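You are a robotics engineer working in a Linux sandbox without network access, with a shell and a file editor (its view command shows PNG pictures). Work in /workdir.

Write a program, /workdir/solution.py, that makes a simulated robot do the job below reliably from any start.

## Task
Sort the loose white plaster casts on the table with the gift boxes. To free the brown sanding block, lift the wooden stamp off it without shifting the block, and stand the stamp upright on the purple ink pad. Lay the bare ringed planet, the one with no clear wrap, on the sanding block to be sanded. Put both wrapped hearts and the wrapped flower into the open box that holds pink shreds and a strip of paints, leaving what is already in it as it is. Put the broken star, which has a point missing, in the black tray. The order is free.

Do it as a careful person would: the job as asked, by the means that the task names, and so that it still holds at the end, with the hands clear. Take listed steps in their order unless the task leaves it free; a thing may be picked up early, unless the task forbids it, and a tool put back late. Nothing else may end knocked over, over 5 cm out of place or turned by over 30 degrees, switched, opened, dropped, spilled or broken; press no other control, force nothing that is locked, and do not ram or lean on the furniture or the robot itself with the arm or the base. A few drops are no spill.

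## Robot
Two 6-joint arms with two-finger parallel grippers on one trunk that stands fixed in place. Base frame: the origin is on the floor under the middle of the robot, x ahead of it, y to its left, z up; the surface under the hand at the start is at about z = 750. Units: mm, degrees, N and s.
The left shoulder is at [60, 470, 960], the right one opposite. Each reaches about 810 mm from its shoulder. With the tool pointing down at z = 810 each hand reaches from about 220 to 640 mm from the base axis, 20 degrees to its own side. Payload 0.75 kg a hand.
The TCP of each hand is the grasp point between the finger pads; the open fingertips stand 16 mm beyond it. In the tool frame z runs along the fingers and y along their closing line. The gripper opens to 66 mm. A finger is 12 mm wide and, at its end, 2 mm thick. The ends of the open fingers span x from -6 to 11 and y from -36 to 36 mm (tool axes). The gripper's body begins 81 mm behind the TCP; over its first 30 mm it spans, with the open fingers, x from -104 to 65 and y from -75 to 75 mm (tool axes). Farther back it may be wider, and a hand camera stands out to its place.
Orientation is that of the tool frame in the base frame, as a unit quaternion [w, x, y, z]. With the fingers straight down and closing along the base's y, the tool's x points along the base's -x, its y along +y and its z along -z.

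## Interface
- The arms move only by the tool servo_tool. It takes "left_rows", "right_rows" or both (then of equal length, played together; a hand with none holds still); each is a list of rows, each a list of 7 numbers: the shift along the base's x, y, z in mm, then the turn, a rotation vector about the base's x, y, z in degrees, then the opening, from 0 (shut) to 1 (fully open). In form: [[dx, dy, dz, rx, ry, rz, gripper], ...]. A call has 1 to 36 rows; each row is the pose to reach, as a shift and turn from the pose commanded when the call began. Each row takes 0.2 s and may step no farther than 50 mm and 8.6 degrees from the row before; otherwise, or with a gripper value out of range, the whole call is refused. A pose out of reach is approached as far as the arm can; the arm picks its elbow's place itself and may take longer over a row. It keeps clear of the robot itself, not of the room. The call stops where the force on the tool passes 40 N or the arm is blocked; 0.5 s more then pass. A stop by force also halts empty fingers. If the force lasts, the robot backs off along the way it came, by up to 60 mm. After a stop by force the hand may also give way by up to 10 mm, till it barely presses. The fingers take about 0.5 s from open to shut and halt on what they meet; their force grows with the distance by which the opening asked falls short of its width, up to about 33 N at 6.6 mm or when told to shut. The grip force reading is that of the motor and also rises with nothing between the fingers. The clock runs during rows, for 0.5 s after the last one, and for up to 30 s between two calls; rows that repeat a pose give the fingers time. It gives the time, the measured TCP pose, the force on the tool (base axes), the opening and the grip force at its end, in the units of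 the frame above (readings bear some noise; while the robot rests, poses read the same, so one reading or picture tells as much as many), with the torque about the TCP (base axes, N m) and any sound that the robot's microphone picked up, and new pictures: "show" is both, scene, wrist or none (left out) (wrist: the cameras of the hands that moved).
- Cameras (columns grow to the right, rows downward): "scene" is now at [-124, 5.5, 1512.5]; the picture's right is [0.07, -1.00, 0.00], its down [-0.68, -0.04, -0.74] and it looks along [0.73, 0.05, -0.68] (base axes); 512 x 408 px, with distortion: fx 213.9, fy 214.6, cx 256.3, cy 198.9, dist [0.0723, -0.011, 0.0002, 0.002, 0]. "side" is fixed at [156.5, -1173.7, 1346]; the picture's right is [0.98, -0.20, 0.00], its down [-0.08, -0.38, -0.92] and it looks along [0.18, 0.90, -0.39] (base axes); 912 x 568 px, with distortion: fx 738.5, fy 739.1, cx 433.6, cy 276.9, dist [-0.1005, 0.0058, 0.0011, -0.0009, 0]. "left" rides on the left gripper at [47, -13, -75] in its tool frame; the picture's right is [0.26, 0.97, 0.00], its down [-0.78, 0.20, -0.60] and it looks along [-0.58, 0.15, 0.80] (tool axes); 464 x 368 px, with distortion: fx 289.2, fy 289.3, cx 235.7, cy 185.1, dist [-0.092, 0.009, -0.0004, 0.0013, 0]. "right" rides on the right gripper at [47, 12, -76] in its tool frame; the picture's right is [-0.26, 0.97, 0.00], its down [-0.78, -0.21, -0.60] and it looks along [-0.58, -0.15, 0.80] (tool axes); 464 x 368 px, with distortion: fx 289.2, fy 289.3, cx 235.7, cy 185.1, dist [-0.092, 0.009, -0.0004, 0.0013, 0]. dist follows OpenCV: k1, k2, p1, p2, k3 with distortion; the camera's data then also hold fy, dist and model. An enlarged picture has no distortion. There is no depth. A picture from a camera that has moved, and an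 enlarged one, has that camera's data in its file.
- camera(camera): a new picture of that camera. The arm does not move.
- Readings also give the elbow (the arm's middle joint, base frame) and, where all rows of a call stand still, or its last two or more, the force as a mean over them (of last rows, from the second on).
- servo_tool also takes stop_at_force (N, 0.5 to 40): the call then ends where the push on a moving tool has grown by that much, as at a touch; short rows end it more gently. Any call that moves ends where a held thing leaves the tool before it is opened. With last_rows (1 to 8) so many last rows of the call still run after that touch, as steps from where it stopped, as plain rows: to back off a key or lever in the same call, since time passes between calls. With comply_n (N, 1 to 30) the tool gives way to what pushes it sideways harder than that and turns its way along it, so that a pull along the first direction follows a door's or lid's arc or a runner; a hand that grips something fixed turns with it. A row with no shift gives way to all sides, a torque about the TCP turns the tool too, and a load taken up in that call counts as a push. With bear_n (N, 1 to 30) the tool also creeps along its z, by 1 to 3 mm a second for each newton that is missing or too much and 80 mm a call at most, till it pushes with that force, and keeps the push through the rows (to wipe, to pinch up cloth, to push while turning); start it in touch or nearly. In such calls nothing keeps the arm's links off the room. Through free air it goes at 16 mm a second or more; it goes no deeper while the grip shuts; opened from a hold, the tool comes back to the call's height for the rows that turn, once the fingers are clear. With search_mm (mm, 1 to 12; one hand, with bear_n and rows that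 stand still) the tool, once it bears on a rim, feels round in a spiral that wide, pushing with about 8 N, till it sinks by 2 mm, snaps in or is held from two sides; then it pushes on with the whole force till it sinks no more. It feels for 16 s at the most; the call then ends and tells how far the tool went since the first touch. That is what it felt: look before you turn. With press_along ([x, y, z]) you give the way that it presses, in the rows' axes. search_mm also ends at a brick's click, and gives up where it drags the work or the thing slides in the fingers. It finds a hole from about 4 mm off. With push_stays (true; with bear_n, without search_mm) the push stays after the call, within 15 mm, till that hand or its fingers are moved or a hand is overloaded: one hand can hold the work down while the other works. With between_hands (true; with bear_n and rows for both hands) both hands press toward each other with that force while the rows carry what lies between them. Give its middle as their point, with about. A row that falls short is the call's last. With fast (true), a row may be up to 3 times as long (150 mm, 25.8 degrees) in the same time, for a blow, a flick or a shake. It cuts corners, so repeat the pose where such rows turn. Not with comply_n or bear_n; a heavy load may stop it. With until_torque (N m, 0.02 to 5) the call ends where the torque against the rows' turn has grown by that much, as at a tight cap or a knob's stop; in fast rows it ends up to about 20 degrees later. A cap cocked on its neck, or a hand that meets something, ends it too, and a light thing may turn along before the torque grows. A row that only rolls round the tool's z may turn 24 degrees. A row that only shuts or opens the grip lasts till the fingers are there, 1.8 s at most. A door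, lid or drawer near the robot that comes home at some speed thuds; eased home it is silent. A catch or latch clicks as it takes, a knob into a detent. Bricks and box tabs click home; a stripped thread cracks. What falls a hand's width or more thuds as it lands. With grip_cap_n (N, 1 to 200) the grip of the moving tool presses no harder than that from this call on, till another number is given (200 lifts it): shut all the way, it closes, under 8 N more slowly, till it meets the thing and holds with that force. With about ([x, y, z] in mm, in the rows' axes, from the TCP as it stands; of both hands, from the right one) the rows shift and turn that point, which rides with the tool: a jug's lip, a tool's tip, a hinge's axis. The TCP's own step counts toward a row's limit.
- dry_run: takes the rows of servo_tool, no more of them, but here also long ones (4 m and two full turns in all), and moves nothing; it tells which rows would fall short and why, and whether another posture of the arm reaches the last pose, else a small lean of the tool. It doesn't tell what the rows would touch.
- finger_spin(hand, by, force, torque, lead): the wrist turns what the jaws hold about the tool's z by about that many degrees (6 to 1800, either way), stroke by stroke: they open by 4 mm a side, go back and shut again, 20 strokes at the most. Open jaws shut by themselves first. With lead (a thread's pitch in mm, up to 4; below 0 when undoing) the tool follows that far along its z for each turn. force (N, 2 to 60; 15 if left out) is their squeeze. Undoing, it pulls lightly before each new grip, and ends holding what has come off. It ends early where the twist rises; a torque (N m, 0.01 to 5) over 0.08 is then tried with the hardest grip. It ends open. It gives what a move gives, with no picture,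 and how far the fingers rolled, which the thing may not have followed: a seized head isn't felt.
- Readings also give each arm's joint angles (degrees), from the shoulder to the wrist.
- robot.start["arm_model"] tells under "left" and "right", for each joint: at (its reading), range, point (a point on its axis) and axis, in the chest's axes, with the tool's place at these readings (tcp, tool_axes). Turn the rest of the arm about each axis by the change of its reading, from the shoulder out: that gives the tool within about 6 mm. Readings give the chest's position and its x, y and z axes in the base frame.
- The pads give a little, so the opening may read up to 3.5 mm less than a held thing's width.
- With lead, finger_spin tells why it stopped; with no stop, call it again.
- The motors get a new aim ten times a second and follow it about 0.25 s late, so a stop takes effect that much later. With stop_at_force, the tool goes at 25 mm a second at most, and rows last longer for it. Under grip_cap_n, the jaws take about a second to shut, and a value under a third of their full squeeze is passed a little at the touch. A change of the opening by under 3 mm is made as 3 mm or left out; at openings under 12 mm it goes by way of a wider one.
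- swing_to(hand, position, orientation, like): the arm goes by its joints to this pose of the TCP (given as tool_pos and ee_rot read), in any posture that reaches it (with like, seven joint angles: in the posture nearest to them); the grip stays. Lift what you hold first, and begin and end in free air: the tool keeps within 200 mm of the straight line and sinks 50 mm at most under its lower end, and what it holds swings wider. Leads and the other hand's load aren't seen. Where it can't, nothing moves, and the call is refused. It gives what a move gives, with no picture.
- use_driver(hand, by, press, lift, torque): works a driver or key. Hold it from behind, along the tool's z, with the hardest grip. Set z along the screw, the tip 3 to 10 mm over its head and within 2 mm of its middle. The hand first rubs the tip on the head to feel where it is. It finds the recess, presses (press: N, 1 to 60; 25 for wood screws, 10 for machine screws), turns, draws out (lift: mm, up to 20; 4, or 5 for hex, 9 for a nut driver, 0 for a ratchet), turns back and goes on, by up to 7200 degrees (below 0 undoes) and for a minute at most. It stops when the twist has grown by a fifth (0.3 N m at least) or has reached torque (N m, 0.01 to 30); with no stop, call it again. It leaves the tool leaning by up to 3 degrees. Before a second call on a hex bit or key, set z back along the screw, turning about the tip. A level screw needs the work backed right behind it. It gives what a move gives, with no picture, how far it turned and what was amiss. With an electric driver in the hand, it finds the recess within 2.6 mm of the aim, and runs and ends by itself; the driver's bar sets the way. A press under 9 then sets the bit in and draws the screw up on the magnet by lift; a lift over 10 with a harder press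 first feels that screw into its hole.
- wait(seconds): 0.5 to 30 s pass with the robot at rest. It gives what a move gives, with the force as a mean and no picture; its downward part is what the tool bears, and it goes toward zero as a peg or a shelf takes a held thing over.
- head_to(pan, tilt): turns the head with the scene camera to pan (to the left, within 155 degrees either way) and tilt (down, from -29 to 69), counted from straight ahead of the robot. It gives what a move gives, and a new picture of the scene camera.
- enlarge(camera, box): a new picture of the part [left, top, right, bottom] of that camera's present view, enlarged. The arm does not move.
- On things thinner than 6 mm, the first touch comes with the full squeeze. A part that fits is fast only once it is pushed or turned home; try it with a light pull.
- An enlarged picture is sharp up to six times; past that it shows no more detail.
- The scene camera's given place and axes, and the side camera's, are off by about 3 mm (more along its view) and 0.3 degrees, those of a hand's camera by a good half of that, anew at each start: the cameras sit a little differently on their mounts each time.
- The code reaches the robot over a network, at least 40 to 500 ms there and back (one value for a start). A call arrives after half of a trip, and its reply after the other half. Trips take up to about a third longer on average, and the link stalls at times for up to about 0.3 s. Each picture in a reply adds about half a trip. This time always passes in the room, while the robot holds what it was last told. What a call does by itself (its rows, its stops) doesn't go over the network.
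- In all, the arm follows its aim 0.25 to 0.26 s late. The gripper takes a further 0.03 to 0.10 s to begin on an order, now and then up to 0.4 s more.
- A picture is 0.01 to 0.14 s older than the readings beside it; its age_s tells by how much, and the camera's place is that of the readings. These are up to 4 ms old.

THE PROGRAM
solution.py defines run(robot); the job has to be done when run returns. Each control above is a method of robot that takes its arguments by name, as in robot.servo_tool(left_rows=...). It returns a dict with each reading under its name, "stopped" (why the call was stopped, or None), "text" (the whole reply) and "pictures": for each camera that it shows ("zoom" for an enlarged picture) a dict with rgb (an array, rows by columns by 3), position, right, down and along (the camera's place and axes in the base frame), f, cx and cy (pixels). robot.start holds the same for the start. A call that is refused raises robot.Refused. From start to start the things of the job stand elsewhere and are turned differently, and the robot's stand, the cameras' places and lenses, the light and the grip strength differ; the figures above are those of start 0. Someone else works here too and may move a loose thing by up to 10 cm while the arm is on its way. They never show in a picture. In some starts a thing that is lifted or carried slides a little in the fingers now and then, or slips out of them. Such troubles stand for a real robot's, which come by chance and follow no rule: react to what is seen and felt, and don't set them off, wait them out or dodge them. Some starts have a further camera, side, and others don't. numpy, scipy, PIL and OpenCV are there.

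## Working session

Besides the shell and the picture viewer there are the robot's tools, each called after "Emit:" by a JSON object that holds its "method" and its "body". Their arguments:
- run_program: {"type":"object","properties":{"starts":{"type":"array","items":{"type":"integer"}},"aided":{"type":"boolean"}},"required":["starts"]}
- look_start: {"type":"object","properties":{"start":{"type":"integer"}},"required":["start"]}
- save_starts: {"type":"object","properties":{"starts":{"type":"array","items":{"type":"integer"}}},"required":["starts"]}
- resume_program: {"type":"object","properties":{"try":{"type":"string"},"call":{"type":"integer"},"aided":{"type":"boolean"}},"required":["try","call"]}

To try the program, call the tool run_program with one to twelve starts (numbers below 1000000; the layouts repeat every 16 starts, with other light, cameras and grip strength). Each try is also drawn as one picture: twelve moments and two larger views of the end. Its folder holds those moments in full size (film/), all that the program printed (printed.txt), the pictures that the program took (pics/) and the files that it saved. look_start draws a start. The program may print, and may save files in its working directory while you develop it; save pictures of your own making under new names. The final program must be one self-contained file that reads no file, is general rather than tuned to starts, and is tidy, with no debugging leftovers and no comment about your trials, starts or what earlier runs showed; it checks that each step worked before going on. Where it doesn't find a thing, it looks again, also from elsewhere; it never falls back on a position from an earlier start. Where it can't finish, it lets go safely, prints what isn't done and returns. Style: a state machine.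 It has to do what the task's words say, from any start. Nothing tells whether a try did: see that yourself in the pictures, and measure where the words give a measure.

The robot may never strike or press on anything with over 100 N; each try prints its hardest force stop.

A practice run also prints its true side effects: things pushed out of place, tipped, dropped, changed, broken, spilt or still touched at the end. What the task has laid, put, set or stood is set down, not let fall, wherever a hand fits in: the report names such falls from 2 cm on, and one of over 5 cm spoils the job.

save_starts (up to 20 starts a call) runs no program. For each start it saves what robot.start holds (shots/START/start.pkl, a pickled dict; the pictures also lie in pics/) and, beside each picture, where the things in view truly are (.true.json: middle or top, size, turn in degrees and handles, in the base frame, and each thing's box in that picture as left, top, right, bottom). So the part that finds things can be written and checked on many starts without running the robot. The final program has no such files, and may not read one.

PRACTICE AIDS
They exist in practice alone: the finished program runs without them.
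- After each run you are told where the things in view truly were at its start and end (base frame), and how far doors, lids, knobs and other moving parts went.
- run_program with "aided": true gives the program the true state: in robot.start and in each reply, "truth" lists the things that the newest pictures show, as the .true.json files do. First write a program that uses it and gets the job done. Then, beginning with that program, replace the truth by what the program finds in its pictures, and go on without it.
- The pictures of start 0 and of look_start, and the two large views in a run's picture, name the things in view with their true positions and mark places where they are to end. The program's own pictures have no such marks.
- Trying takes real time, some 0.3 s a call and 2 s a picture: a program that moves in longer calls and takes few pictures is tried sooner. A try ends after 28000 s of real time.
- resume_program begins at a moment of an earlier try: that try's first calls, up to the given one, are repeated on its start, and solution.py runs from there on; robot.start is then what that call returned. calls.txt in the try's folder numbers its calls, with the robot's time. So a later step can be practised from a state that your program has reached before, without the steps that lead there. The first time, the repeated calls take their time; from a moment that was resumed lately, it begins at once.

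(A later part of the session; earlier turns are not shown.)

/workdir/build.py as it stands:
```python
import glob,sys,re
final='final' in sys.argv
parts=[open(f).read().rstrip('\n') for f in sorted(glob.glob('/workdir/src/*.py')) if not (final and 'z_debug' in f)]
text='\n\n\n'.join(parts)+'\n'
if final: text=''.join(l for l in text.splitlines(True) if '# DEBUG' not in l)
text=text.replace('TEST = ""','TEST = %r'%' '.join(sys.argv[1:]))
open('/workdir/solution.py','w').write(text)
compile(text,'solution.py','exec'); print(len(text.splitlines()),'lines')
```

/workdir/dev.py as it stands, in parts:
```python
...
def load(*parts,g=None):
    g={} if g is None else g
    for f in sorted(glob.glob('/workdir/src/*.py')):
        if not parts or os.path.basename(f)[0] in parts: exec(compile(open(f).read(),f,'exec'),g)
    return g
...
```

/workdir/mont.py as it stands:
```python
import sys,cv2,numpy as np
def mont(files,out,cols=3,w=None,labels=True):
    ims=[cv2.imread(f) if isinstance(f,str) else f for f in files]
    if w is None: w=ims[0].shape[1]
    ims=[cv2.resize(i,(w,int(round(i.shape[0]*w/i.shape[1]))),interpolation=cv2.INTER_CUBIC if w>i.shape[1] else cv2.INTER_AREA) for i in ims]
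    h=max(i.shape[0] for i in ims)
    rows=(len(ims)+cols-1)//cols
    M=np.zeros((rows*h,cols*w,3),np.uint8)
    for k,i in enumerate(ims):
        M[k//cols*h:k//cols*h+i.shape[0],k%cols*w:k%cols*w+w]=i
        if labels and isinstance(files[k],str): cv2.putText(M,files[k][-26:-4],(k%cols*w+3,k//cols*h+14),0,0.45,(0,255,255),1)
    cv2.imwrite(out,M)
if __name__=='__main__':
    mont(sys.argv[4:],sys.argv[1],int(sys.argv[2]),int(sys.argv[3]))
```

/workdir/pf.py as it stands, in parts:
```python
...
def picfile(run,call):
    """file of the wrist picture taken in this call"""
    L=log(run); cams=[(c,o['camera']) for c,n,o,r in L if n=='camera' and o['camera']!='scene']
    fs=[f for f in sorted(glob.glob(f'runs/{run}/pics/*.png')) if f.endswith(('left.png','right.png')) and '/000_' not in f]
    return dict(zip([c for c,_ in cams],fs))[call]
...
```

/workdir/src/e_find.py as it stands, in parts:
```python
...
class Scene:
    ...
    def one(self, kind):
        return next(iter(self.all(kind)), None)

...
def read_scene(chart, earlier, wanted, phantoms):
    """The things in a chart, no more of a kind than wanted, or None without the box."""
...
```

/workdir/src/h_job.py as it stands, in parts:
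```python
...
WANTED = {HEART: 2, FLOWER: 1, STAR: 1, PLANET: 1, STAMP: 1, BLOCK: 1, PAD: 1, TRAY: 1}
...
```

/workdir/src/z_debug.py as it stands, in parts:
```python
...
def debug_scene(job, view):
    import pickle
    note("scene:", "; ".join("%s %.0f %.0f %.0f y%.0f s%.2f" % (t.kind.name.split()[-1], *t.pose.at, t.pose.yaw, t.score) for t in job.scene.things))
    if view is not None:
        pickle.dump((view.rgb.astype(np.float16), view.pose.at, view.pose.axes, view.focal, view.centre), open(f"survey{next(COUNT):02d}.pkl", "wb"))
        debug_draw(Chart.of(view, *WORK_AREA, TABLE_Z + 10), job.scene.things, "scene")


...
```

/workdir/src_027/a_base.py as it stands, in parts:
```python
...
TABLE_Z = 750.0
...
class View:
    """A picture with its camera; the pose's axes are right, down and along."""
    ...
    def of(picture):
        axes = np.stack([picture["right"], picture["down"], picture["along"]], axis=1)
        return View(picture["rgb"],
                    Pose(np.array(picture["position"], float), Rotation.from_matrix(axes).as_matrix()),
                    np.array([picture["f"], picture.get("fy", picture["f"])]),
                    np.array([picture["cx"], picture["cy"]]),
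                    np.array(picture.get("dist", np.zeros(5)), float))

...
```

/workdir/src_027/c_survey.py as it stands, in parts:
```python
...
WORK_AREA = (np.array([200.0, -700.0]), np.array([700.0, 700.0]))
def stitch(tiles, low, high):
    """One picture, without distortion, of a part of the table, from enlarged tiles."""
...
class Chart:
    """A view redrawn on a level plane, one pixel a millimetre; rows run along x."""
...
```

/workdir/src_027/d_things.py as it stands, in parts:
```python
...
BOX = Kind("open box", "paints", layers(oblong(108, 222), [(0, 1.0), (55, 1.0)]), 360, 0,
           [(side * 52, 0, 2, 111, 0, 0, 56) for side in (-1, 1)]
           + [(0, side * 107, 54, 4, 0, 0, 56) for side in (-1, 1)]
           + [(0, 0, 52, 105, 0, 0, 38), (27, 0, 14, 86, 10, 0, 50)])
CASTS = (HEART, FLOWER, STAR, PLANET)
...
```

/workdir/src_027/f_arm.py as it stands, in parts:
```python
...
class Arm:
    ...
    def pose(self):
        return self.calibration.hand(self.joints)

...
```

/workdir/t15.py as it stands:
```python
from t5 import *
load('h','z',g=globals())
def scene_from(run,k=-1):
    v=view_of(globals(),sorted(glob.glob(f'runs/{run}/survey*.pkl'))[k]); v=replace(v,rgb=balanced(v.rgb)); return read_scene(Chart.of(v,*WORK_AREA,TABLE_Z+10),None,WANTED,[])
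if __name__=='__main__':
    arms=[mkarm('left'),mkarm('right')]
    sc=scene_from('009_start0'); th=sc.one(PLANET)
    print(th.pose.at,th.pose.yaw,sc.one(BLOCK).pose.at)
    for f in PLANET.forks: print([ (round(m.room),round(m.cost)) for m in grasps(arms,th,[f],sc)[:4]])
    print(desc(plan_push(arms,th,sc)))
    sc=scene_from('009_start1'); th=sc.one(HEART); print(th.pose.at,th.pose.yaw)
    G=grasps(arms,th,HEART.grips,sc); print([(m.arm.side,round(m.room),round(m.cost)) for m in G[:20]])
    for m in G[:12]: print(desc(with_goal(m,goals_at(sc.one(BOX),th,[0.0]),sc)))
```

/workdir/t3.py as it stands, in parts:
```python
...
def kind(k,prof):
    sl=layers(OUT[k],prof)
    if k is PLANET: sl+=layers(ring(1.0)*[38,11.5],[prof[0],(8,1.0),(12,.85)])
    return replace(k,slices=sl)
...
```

View /workdir/runs/030_start143/film.png

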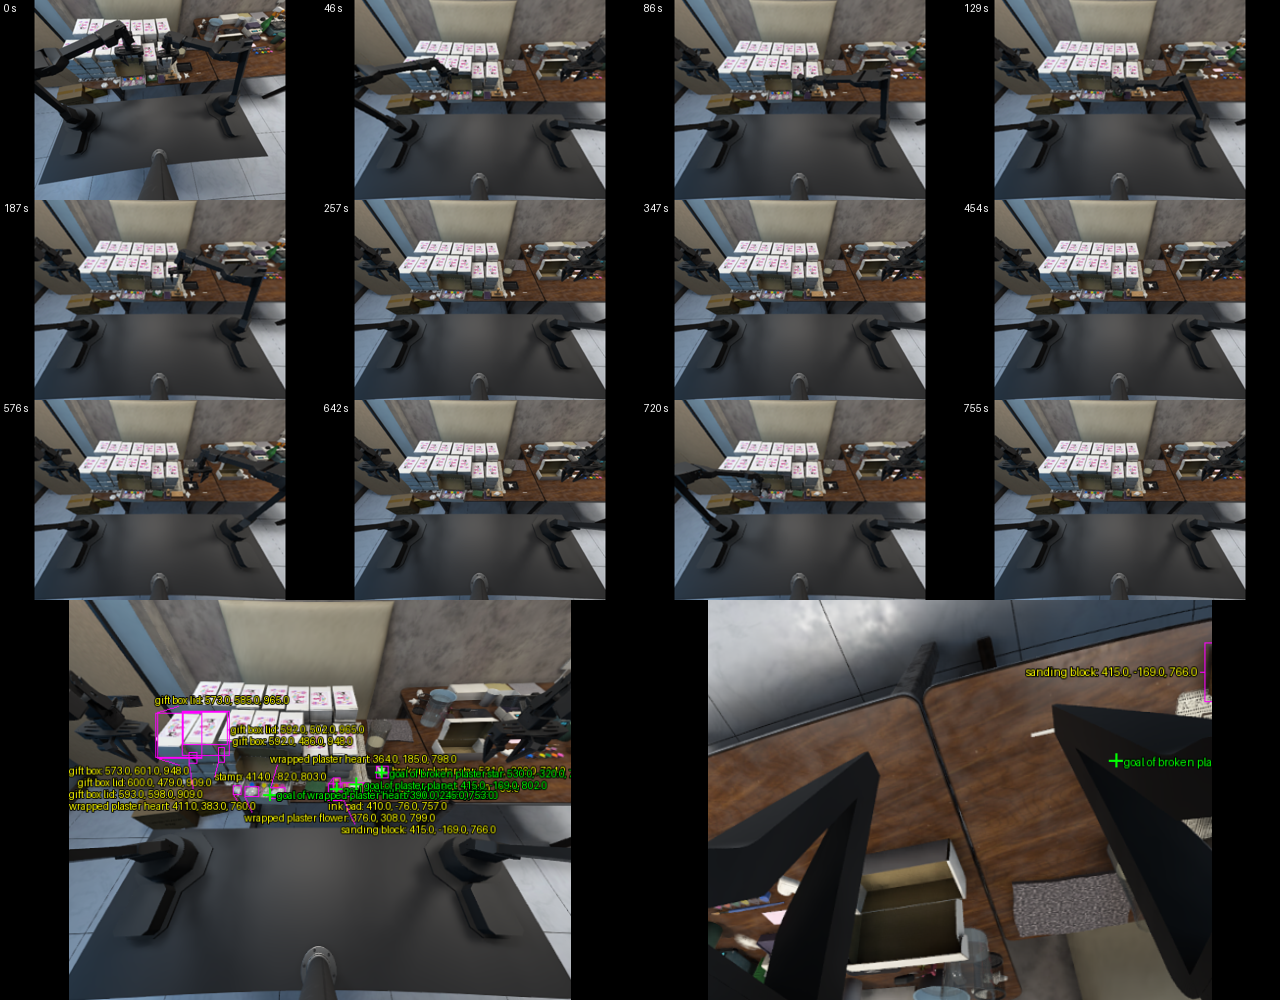

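```bash
cd /workdir && cat runs/030_start143/pics/083_zoom.json | head -c 600; echo; cat > sv.py <<'E'
"""sv.py RUN : surveys of a final-build run, rebuilt from its zoom pictures"""
from t15 import *
import json,re
from mont import mont
def pic(f):
    d=json.load(open(f[:-4]+'.json')); d['rgb']=cv2.imread(f)[...,::-1].copy(); return d
def surveys(run):
    fs=sorted(glob.glob(f'runs/{run}/pics/*.png')); groups=[]; prev=None
    for f in fs:
        k=f.split('_')[-1]
        if k=='zoom.png':
            if prev!='zoom.png': groups.append([])
            groups[-1].append(f)
        prev=k
    return [(int(g[0].split('/')[-1][:3]),stitch([View.of(pic(f)) for f in g],*WORK_AREA)) for g in groups]
if __name__=='__main__':
    run=sys.argv[1]; ims=[]; sc=None; last=-99; S=surveys(run)
    for i,(n,v) in enumerate(S):
        if i+1<len(S) and S[i+1][0]-n<8: continue
        ch=Chart.of(v,*WORK_AREA,TABLE_Z+10); sc=read_scene(ch,sc,WANTED,[])
        if not ims: b=sc.one(BOX).pose.at
        print(n,"; ".join("%s %.0f %.0f %.0f y%.0f s%.2f" % (t.kind.name.split()[-1], *t.pose.at, t.pose.yaw, t.score) for t in sc.things if t.kind in CASTS+(BOX,)))
        c=Chart.of(v,b[:2]+[-70,-260],b[:2]+[130,380],TABLE_Z+10); im=np.ascontiguousarray(np.clip(c.rgb,0,255).astype(np.uint8)[::-1,::-1,::-1]); cv2.putText(im,str(n),(3,14),0,.5,(0,255,255),1); ims.append(im)
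    mont(ims,'v/a.png',2,800)
E
python3 sv.py 030_start143
```

```text
{"position": [-134.9, -0.1, 1495.6], "right": [-0.0017, -1.0, 0.0], "down": [-0.8191, 0.0014, -0.5736], "along": [0.5736, -0.001, -0.8191], "f": 1107.1, "cx": 977.0, "cy": 272.2, "age_s": 0.053}
6 box 379 185 750 y2 s0.91; star 428 -316 750 y5 s0.79; flower 386 449 750 y-30 s0.78; heart 413 348 750 y-91 s0.67; heart 414 17 782 y-85 s0.66; planet 412 -244 750 y-4 s0.65
88 box 386 252 750 y-4 s0.85; star 428 -316 750 y5 s0.80; flower 386 450 750 y-30 s0.77; heart 418 21 782 y-92 s0.67; planet 412 -244 750 y-4 s0.65
143 box 386 252 750 y-4 s0.85; star 428 -316 750 y5 s0.80; flower 386 450 750 y-30 s0.77; planet 412 -244 750 y-4 s0.66
195 box 386 252 750 y-4 s0.85; star 428 -316 750 y5 s0.81; flower 386 449 750 y-28 s0.77; planet 412 -244 750 y-4 s0.65
252 box 386 252 750 y-4 s0.85; star 528 -315 754 y4 s0.79; flower 386 450 750 y30 s0.77; planet 413 -244 750 y-1 s0.66
293 box 386 252 750 y-4 s0.85; planet 416 -271 750 y-1 s0.82; star 528 -315 754 y4 s0.79; flower 386 450 750 y-30 s0.77
347 box 386 252 750 y-4 s0.85; planet 404 -162 781 y-80 s0.80; star 528 -315 754 y4 s0.78; flower 386 449 750 y-28 s0.77
400 box 382 250 750 y-4 s0.87; planet 404 -162 781 y-80 s0.81; star 528 -315 754 y4 s0.77
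```

View /workdir/v/a.png

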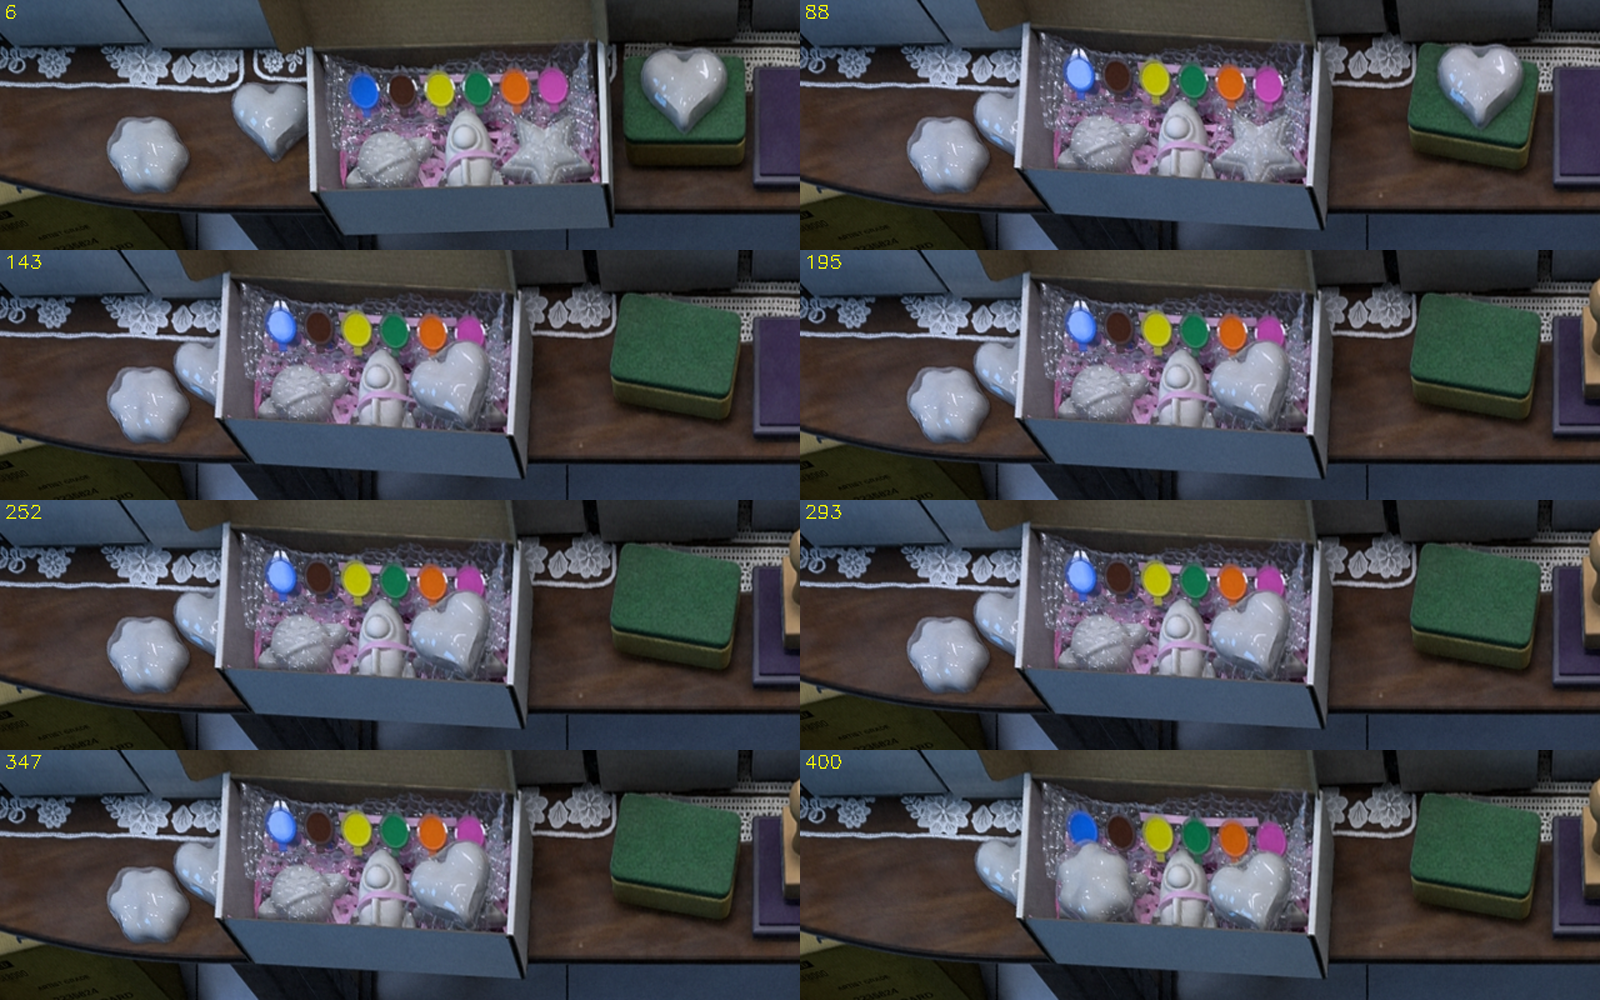

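```bash
cd /workdir && sed -n 44,80p runs/030_start143/calls.txt | tr '\n' ';'; echo; for k in 043 049 056; do cat runs/030_start143/pics/${k}_right.json | cut -c1-200; echo; done; python3 mont.py v/a.png 3 600 runs/030_start143/pics/049_right.png runs/030_start143/pics/056_right.png runs/030_start143/film/02_86s.png runs/030_start143/pics/118_left.png runs/030_start143/pics/124_left.png runs/030_start143/film/03_129s.png; python3 build.py
```

```text
44 98.7 s camera;45 101.8 s servo_tool;46 103.0 s servo_tool;47 104.2 s servo_tool;48 105.3 s servo_tool;49 106.5 s servo_tool;50 107.7 s servo_tool;51 115.4 s servo_tool;52 120.6 s servo_tool;53 121.8 s servo_tool;54 123.0 s servo_tool;55 124.2 s servo_tool;56 125.4 s servo_tool;57 126.6 s servo_tool;58 127.8 s servo_tool;59 128.9 s servo_tool;60 130.2 s servo_tool;61 131.3 s servo_tool;62 132.8 s servo_tool;63 135.3 s servo_tool;64 141.4 s servo_tool;65 141.7 s camera;66 142.1 s enlarge;67 142.5 s enlarge;68 142.9 s enlarge;69 143.4 s enlarge;70 148.6 s camera;71 149.0 s enlarge;72 149.4 s enlarge;73 149.9 s enlarge;74 150.3 s enlarge;75 150.7 s enlarge;76 151.2 s enlarge;77 151.6 s enlarge;78 152.0 s enlarge;79 152.4 s enlarge;80 152.9 s enlarge;
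{"position": [389.0, 37.2, 1013.4], "right": [0.9587, -0.252, -0.1319], "down": [-0.1896, -0.9118, 0.3641], "along": [-0.2119, -0.3241, -0.922], "f": 289.2, "cx": 235.7, "cy": 185.1, "fy": 289.3, "dis

{"position": [352.2, -94.4, 896.8], "right": [-0.6454, 0.7459, 0.1648], "down": [0.4458, 0.1925, 0.8743], "along": [0.6204, 0.6377, -0.4567], "f": 289.2, "cx": 235.7, "cy": 185.1, "fy": 289.3, "dist":

{"position": [314.8, 52.6, 875.3], "right": [-0.5073, 0.8492, 0.147], "down": [0.4871, 0.1418, 0.8618], "along": [0.7109, 0.5088, -0.4855], "f": 289.2, "cx": 235.7, "cy": 185.1, "fy": 289.3, "dist": [

1886 lines
```

View /workdir/v/a.png

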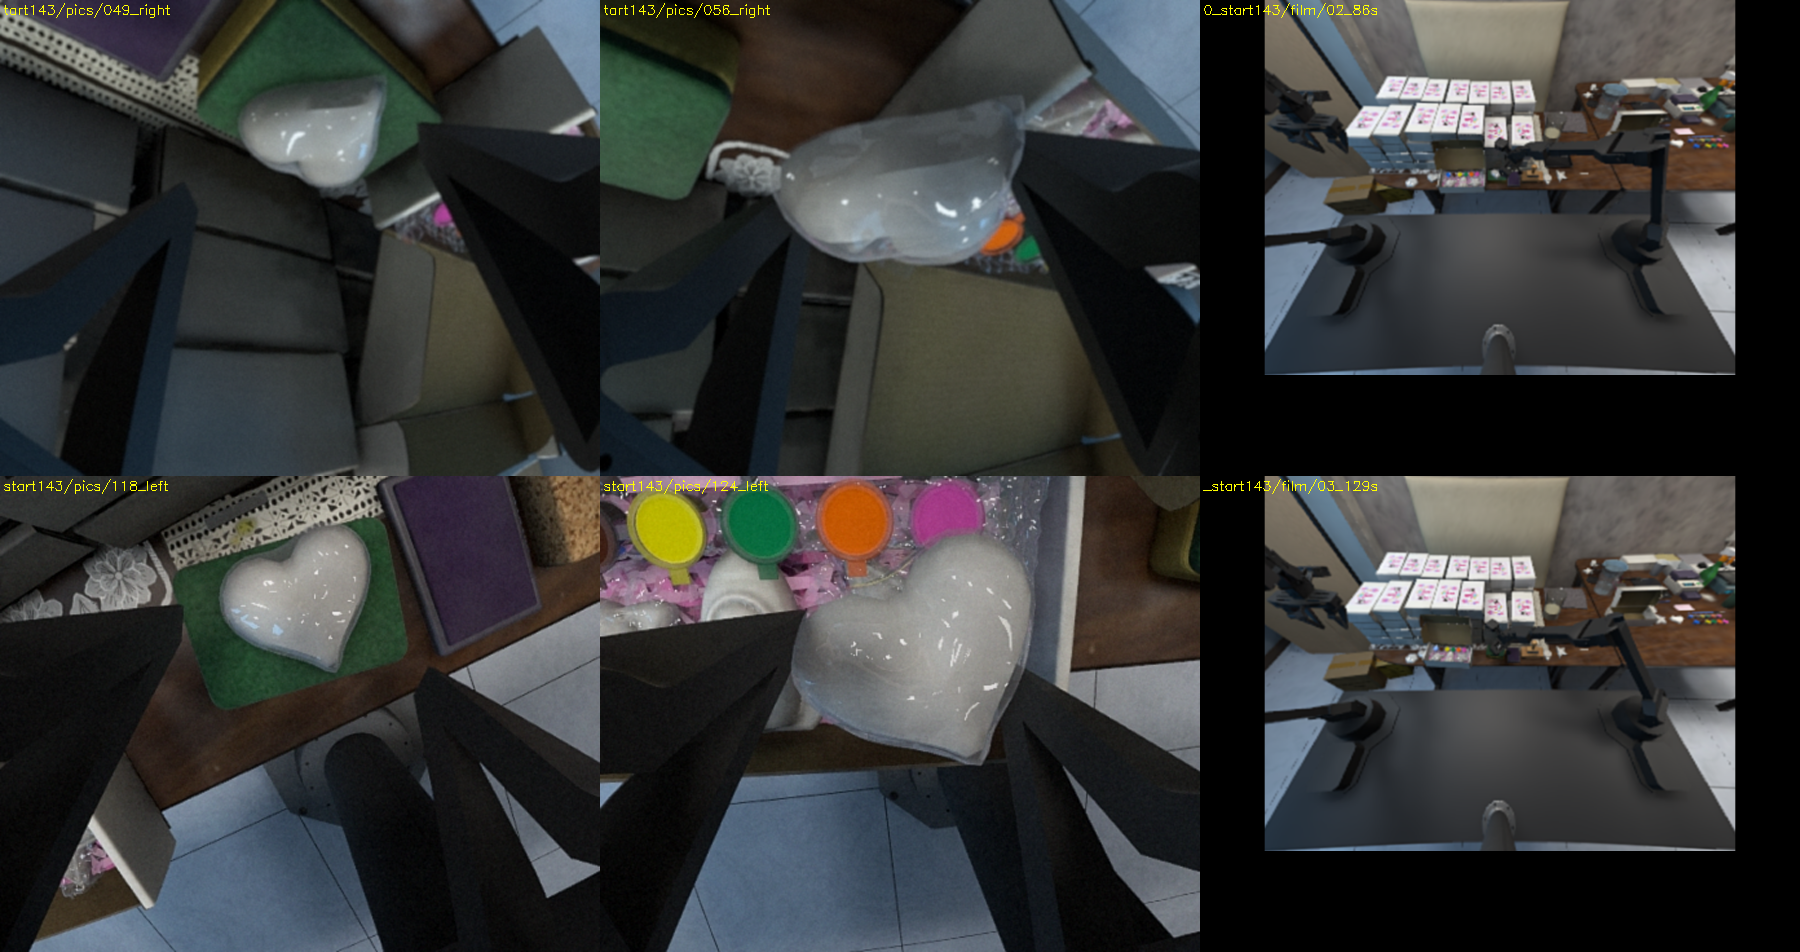

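Emit:
{"method": "run_program", "body": {"starts": [143,145,141]}}

```text
start 143: the program ran to its end; ended at 647 s after 307 calls; force stops 0; side effects: none; picture: runs/031_start143/film.png
truly, at the start (base frame, mm): stamp middle [414.0, -170.0, 820.0], turned -90.0 degrees; ink pad middle [410.0, -76.0, 757.0], turned 0.0 degrees; wrapped plaster heart middle [413.0, 340.0, 760.0], turned -90.0 degrees; sample box top [382.0, 179.0, 753.0], turned -88.0 degrees; wrapped plaster flower middle [389.0, 441.0, 760.0], turned 91.0 degrees; wrapped plaster heart middle [413.0, 10.0, 793.0], turned -90.0 degrees; plaster planet middle [415.0, -250.0, 761.0], turned 0.0 degrees; sanding block middle [415.0, -170.0, 766.0], turned -90.0 degrees; broken plaster star middle [430.0, -327.0, 759.0], turned 4.0 degrees; black tray top [530.0, -320.0, 754.0], turned -89.0 degrees; sample box tuck flap middle [476.0, 182.0, 928.0], turned to 59.0 degrees (shut 0.0, open 90.0); gift box lid middle [596.0, -134.0, 909.0], turned to -0.0 degrees (shut 0.0, open 150.0); gift box middle [597.0, -118.0, 892.0], turned -2.0 degrees; sponge middle [415.0, 10.0, 767.0]; gift box lid middle [602.0, -92.0, 853.0], turned to -0.0 degrees (shut 0.0, open 150.0); sample box lid middle [456.0, 181.0, 855.0], turned to 115.0 degrees (shut 0.0, open 150.0)
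truly, at the end (base frame, mm): stamp middle [417.0, -78.0, 803.0], turned -177.0 degrees; ink pad middle [411.0, -75.0, 757.0], turned 0.0 degrees; wrapped plaster heart middle [368.0, 178.0, 804.0], turned -107.0 degrees; wrapped plaster flower middle [352.0, 226.0, 794.0], turned 23.0 degrees; wrapped plaster heart middle [362.0, 123.0, 798.0], turned -107.0 degrees; plaster planet middle [413.0, -166.0, 790.0], turned 53.0 degrees; sanding block middle [415.0, -170.0, 766.0], turned -90.0 degrees; broken plaster star middle [529.0, -326.0, 764.0], turned 5.0 degrees; black tray top [530.0, -320.0, 754.0], turned -89.0 degrees; gift box lid middle [573.0, 585.0, 965.0], turned to -0.0 degrees (shut 0.0, open 150.0); gift box lid middle [592.0, 502.0, 965.0], turned to -0.0 degrees (shut 0.0, open 150.0); gift box middle [573.0, 601.0, 948.0], turned 0.0 degrees; gift box middle [592.0, 486.0, 948.0], turned 180.0 degrees; gift box lid middle [600.0, 479.0, 909.0], turned to -0.0 degrees (shut 0.0, open 150.0); gift box lid middle [593.0, 598.0, 909.0], turned to -0.0 degrees (shut 0.0, open 150.0); gift box middle [599.0, 495.0, 892.0], turned 2.0 degrees
truly, parts that move: sample box tuck flap turns from 0 (shut) to 90 (open) degrees: 59 at the start, 59 to 59 on the way, 59 at the end; gift box lid turns from 0 (shut) to 150 (open) degrees: -0 at the start, -0 to -0 on the way, -0 at the end; gift box lid turns from 0 (shut) to 150 (open) degrees: -0 at the start, -0 to -0 on the way, -0 at the end; sample box lid turns from 0 (shut) to 150 (open) degrees: 115 at the start, 115 to 115.9 on the way, 115.9 at the end; gift box lid turns from 0 (shut) to 150 (open) degrees: -0 at the start, -0 to -0 on the way, -0 at the end; gift box lid turns from 0 (shut) to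 150 (open) degrees: -0 at the start, -0 to -0 on the way, -0 at the end; gift box lid turns from 0 (shut) to 150 (open) degrees: -0 at the start, -0 to -0 on the way, -0 at the end; gift box lid turns from 0 (shut) to 150 (open) degrees: -0 at the start, -0 to -0 on the way, -0 at the end
Trouble in 'check_target': the open box isn't where it was
Trouble in 'carry': the left arm was stopped: stopped in row 3 (left hand): the held thing left the tool; the commanded pose is now the measured one
Done.

start 145: the program ran to its end; ended at 585 s after 260 calls; force stops 0; side effects: none; picture: runs/031_start145/film.png
truly, at the start (base frame, mm): stamp middle [414.0, -270.0, 820.0], turned -90.0 degrees; ink pad middle [410.0, -176.0, 757.0], turned 0.0 degrees; wrapped plaster heart middle [389.0, 250.0, 760.0], turned 93.0 degrees; sample box top [382.0, 79.0, 753.0], turned -88.0 degrees; wrapped plaster flower middle [398.0, 396.0, 760.0], turned 115.0 degrees; wrapped plaster heart middle [413.0, -90.0, 793.0], turned -90.0 degrees; plaster planet middle [415.0, -350.0, 761.0], turned 0.0 degrees; sanding block middle [415.0, -270.0, 766.0], turned -90.0 degrees; broken plaster star middle [393.0, -463.0, 759.0], turned -129.0 degrees; black tray top [530.0, -420.0, 754.0], turned -89.0 degrees; sample box tuck flap middle [476.0, 82.0, 928.0], turned to 59.0 degrees (shut 0.0, open 90.0); sample box lid middle [456.0, 81.0, 855.0], turned to 115.0 degrees (shut 0.0, open 150.0); orange paint pot lid middle [409.0, 38.0, 797.0], turned to -0.0 degrees (shut 0.0, open 160.0); green paint pot lid middle [409.0, 66.0, 797.0], turned to -0.0 degrees (shut 0.0, open 160.0); pink paint pot lid middle [410.0, 9.0, 797.0], turned to -0.0 degrees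 (shut 0.0, open 160.0); yellow paint pot lid middle [408.0, 95.0, 797.0], turned to -0.0 degrees (shut 0.0, open 160.0)
truly, at the end (base frame, mm): stamp middle [415.0, -181.0, 803.0], turned -177.0 degrees; ink pad middle [411.0, -175.0, 757.0], turned 0.0 degrees; wrapped plaster heart middle [373.0, 85.0, 803.0], turned 63.0 degrees; wrapped plaster flower middle [348.0, 143.0, 791.0], turned 95.0 degrees; wrapped plaster heart middle [367.0, 29.0, 798.0], turned -162.0 degrees; plaster planet middle [416.0, -267.0, 791.0], turned -78.0 degrees; sanding block middle [415.0, -269.0, 766.0], turned -90.0 degrees; broken plaster star middle [529.0, -415.0, 764.0], turned -148.0 degrees; black tray top [530.0, -420.0, 754.0], turned -89.0 degrees; gift box lid middle [573.0, 485.0, 965.0], turned to -0.0 degrees (shut 0.0, open 150.0); gift box middle [573.0, 501.0, 948.0], turned -1.0 degrees; gift box lid middle [592.0, 402.0, 965.0], turned to -0.0 degrees (shut 0.0, open 150.0); gift box lid middle [592.0, 498.0, 909.0], turned to -0.0 degrees (shut 0.0, open 150.0); gift box middle [592.0, 514.0, 892.0], turned 1.0 degrees; gift box middle [592.0, 386.0, 948.0], turned 180.0 degrees; card offcut middle [450.0, -550.0, 751.0], turned -90.0 degrees
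truly, parts that move: sample box tuck flap turns from 0 (shut) to 90 (open) degrees: 59 at the start, 59 to 59 on the way, 59 at the end; sample box lid turns from 0 (shut) to 150 (open) degrees: 115 at the start, 115 to 116.2 on the way, 116.2 at the end; orange paint pot lid turns from 0 (shut) to 160 (open) degrees: -0 at the start, -0 to 0.2 on the way, -0 at the end; green paint pot lid turns from 0 (shut) to 160 (open) degrees: -0 at the start, -0 to -0 on the way, -0 at the end; pink paint pot lid turns from 0 (shut) to 160 (open) degrees: -0 at the start, -0 to -0 on the way, -0 at the end; yellow paint pot lid turns from 0 (shut) to 160 (open) degrees: -0 at the start, -0 to -0 on the way, -0 at the end; gift box lid turns from 0 (shut) to 150 (open) degrees: -0 at the start, -0 to -0 on the way, -0 at the end; gift box lid turns from 0 (shut) to 150 (open) degrees: -0 at the start, -0 to -0 on the way, -0 at the end
Trouble in 'descend': the left arm can't follow a straight line there
Done.

start 141: the program ran to its end; ended at 518 s after 275 calls; force stops 0; side effects: none; picture: runs/031_start141/film.png
truly, at the start (base frame, mm): stamp middle [414.0, -170.0, 820.0], turned -90.0 degrees; ink pad middle [410.0, -76.0, 757.0], turned 0.0 degrees; wrapped plaster heart middle [413.0, 340.0, 760.0], turned -90.0 degrees; sample box top [382.0, 179.0, 753.0], turned -88.0 degrees; wrapped plaster flower middle [377.0, 413.0, 760.0], turned -172.0 degrees; wrapped plaster heart middle [413.0, 10.0, 793.0], turned -90.0 degrees; plaster planet middle [415.0, -250.0, 761.0], turned 0.0 degrees; sanding block middle [415.0, -170.0, 766.0], turned -90.0 degrees; broken plaster star middle [408.0, -429.0, 759.0], turned 74.0 degrees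; black tray top [530.0, -320.0, 754.0], turned -89.0 degrees; gift box lid middle [596.0, -134.0, 909.0], turned to -0.0 degrees (shut 0.0, open 150.0); gift box middle [597.0, -118.0, 892.0], turned -2.0 degrees; sample box tuck flap middle [476.0, 182.0, 928.0], turned to 59.0 degrees (shut 0.0, open 90.0); gift box lid middle [602.0, -92.0, 853.0], turned to -0.0 degrees (shut 0.0, open 150.0); gift box middle [603.0, -107.0, 836.0], turned -178.0 degrees; sample box lid middle [456.0, 181.0, 855.0], turned to 115.0 degrees (shut 0.0, open 150.0)
truly, at the end (base frame, mm): stamp middle [416.0, -80.0, 803.0], turned -163.0 degrees; ink pad middle [411.0, -76.0, 757.0], turned 0.0 degrees; wrapped plaster heart middle [366.0, 169.0, 802.0], turned -109.0 degrees; wrapped plaster flower middle [371.0, 239.0, 799.0], turned 126.0 degrees; wrapped plaster heart middle [361.0, 115.0, 798.0], turned -98.0 degrees; plaster planet middle [412.0, -169.0, 790.0], turned -79.0 degrees; sanding block middle [416.0, -171.0, 766.0], turned -90.0 degrees; broken plaster star middle [531.0, -323.0, 764.0], turned 43.0 degrees; black tray top [530.0, -320.0, 754.0], turned -89.0 degrees; gift box lid middle [573.0, 585.0, 965.0], turned to -0.0 degrees (shut 0.0, open 150.0); gift box lid middle [592.0, 502.0, 965.0], turned to -0.0 degrees (shut 0.0, open 150.0); gift box middle [573.0, 601.0, 948.0], turned 0.0 degrees; gift box middle [592.0, 486.0, 948.0], turned 180.0 degrees; gift box lid middle [593.0, 598.0, 909.0], turned to -0.0 degrees (shut 0.0, open 150.0); gift box lid middle [600.0, 479.0, 909.0], turned to -0.0 degrees (shut 0.0, open 150.0); gift box middle [599.0, 495.0, 892.0], turned 2.0 degrees
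truly, parts that move: gift box lid turns from 0 (shut) to 150 (open) degrees: -0 at the start, -0 to -0 on the way, -0 at the end; sample box tuck flap turns from 0 (shut) to 90 (open) degrees: 59 at the start, 59 to 59 on the way, 59 at the end; gift box lid turns from 0 (shut) to 150 (open) degrees: -0 at the start, -0 to -0 on the way, -0 at the end; sample box lid turns from 0 (shut) to 150 (open) degrees: 115 at the start, 115 to 115.5 on the way, 115.5 at the end; gift box lid turns from 0 (shut) to 150 (open) degrees: -0 at the start, -0 to -0 on the way, -0 at the end; gift box lid turns from 0 (shut) to 150 (open) degrees: -0 at the start, -0 to -0 on the way, -0 at the end; gift box lid turns from 0 (shut) to 150 (open) degrees: -0 at the start, -0 to -0 on the way, -0 at the end; gift box lid turns from 0 (shut) to 150 (open) degrees: -0 at the start, -0 to -0 on the way, -0 at the end
Trouble in 'aim': the stamp isn't where it was
Trouble in 'grip': the fingers missed the broken star
Done.
```

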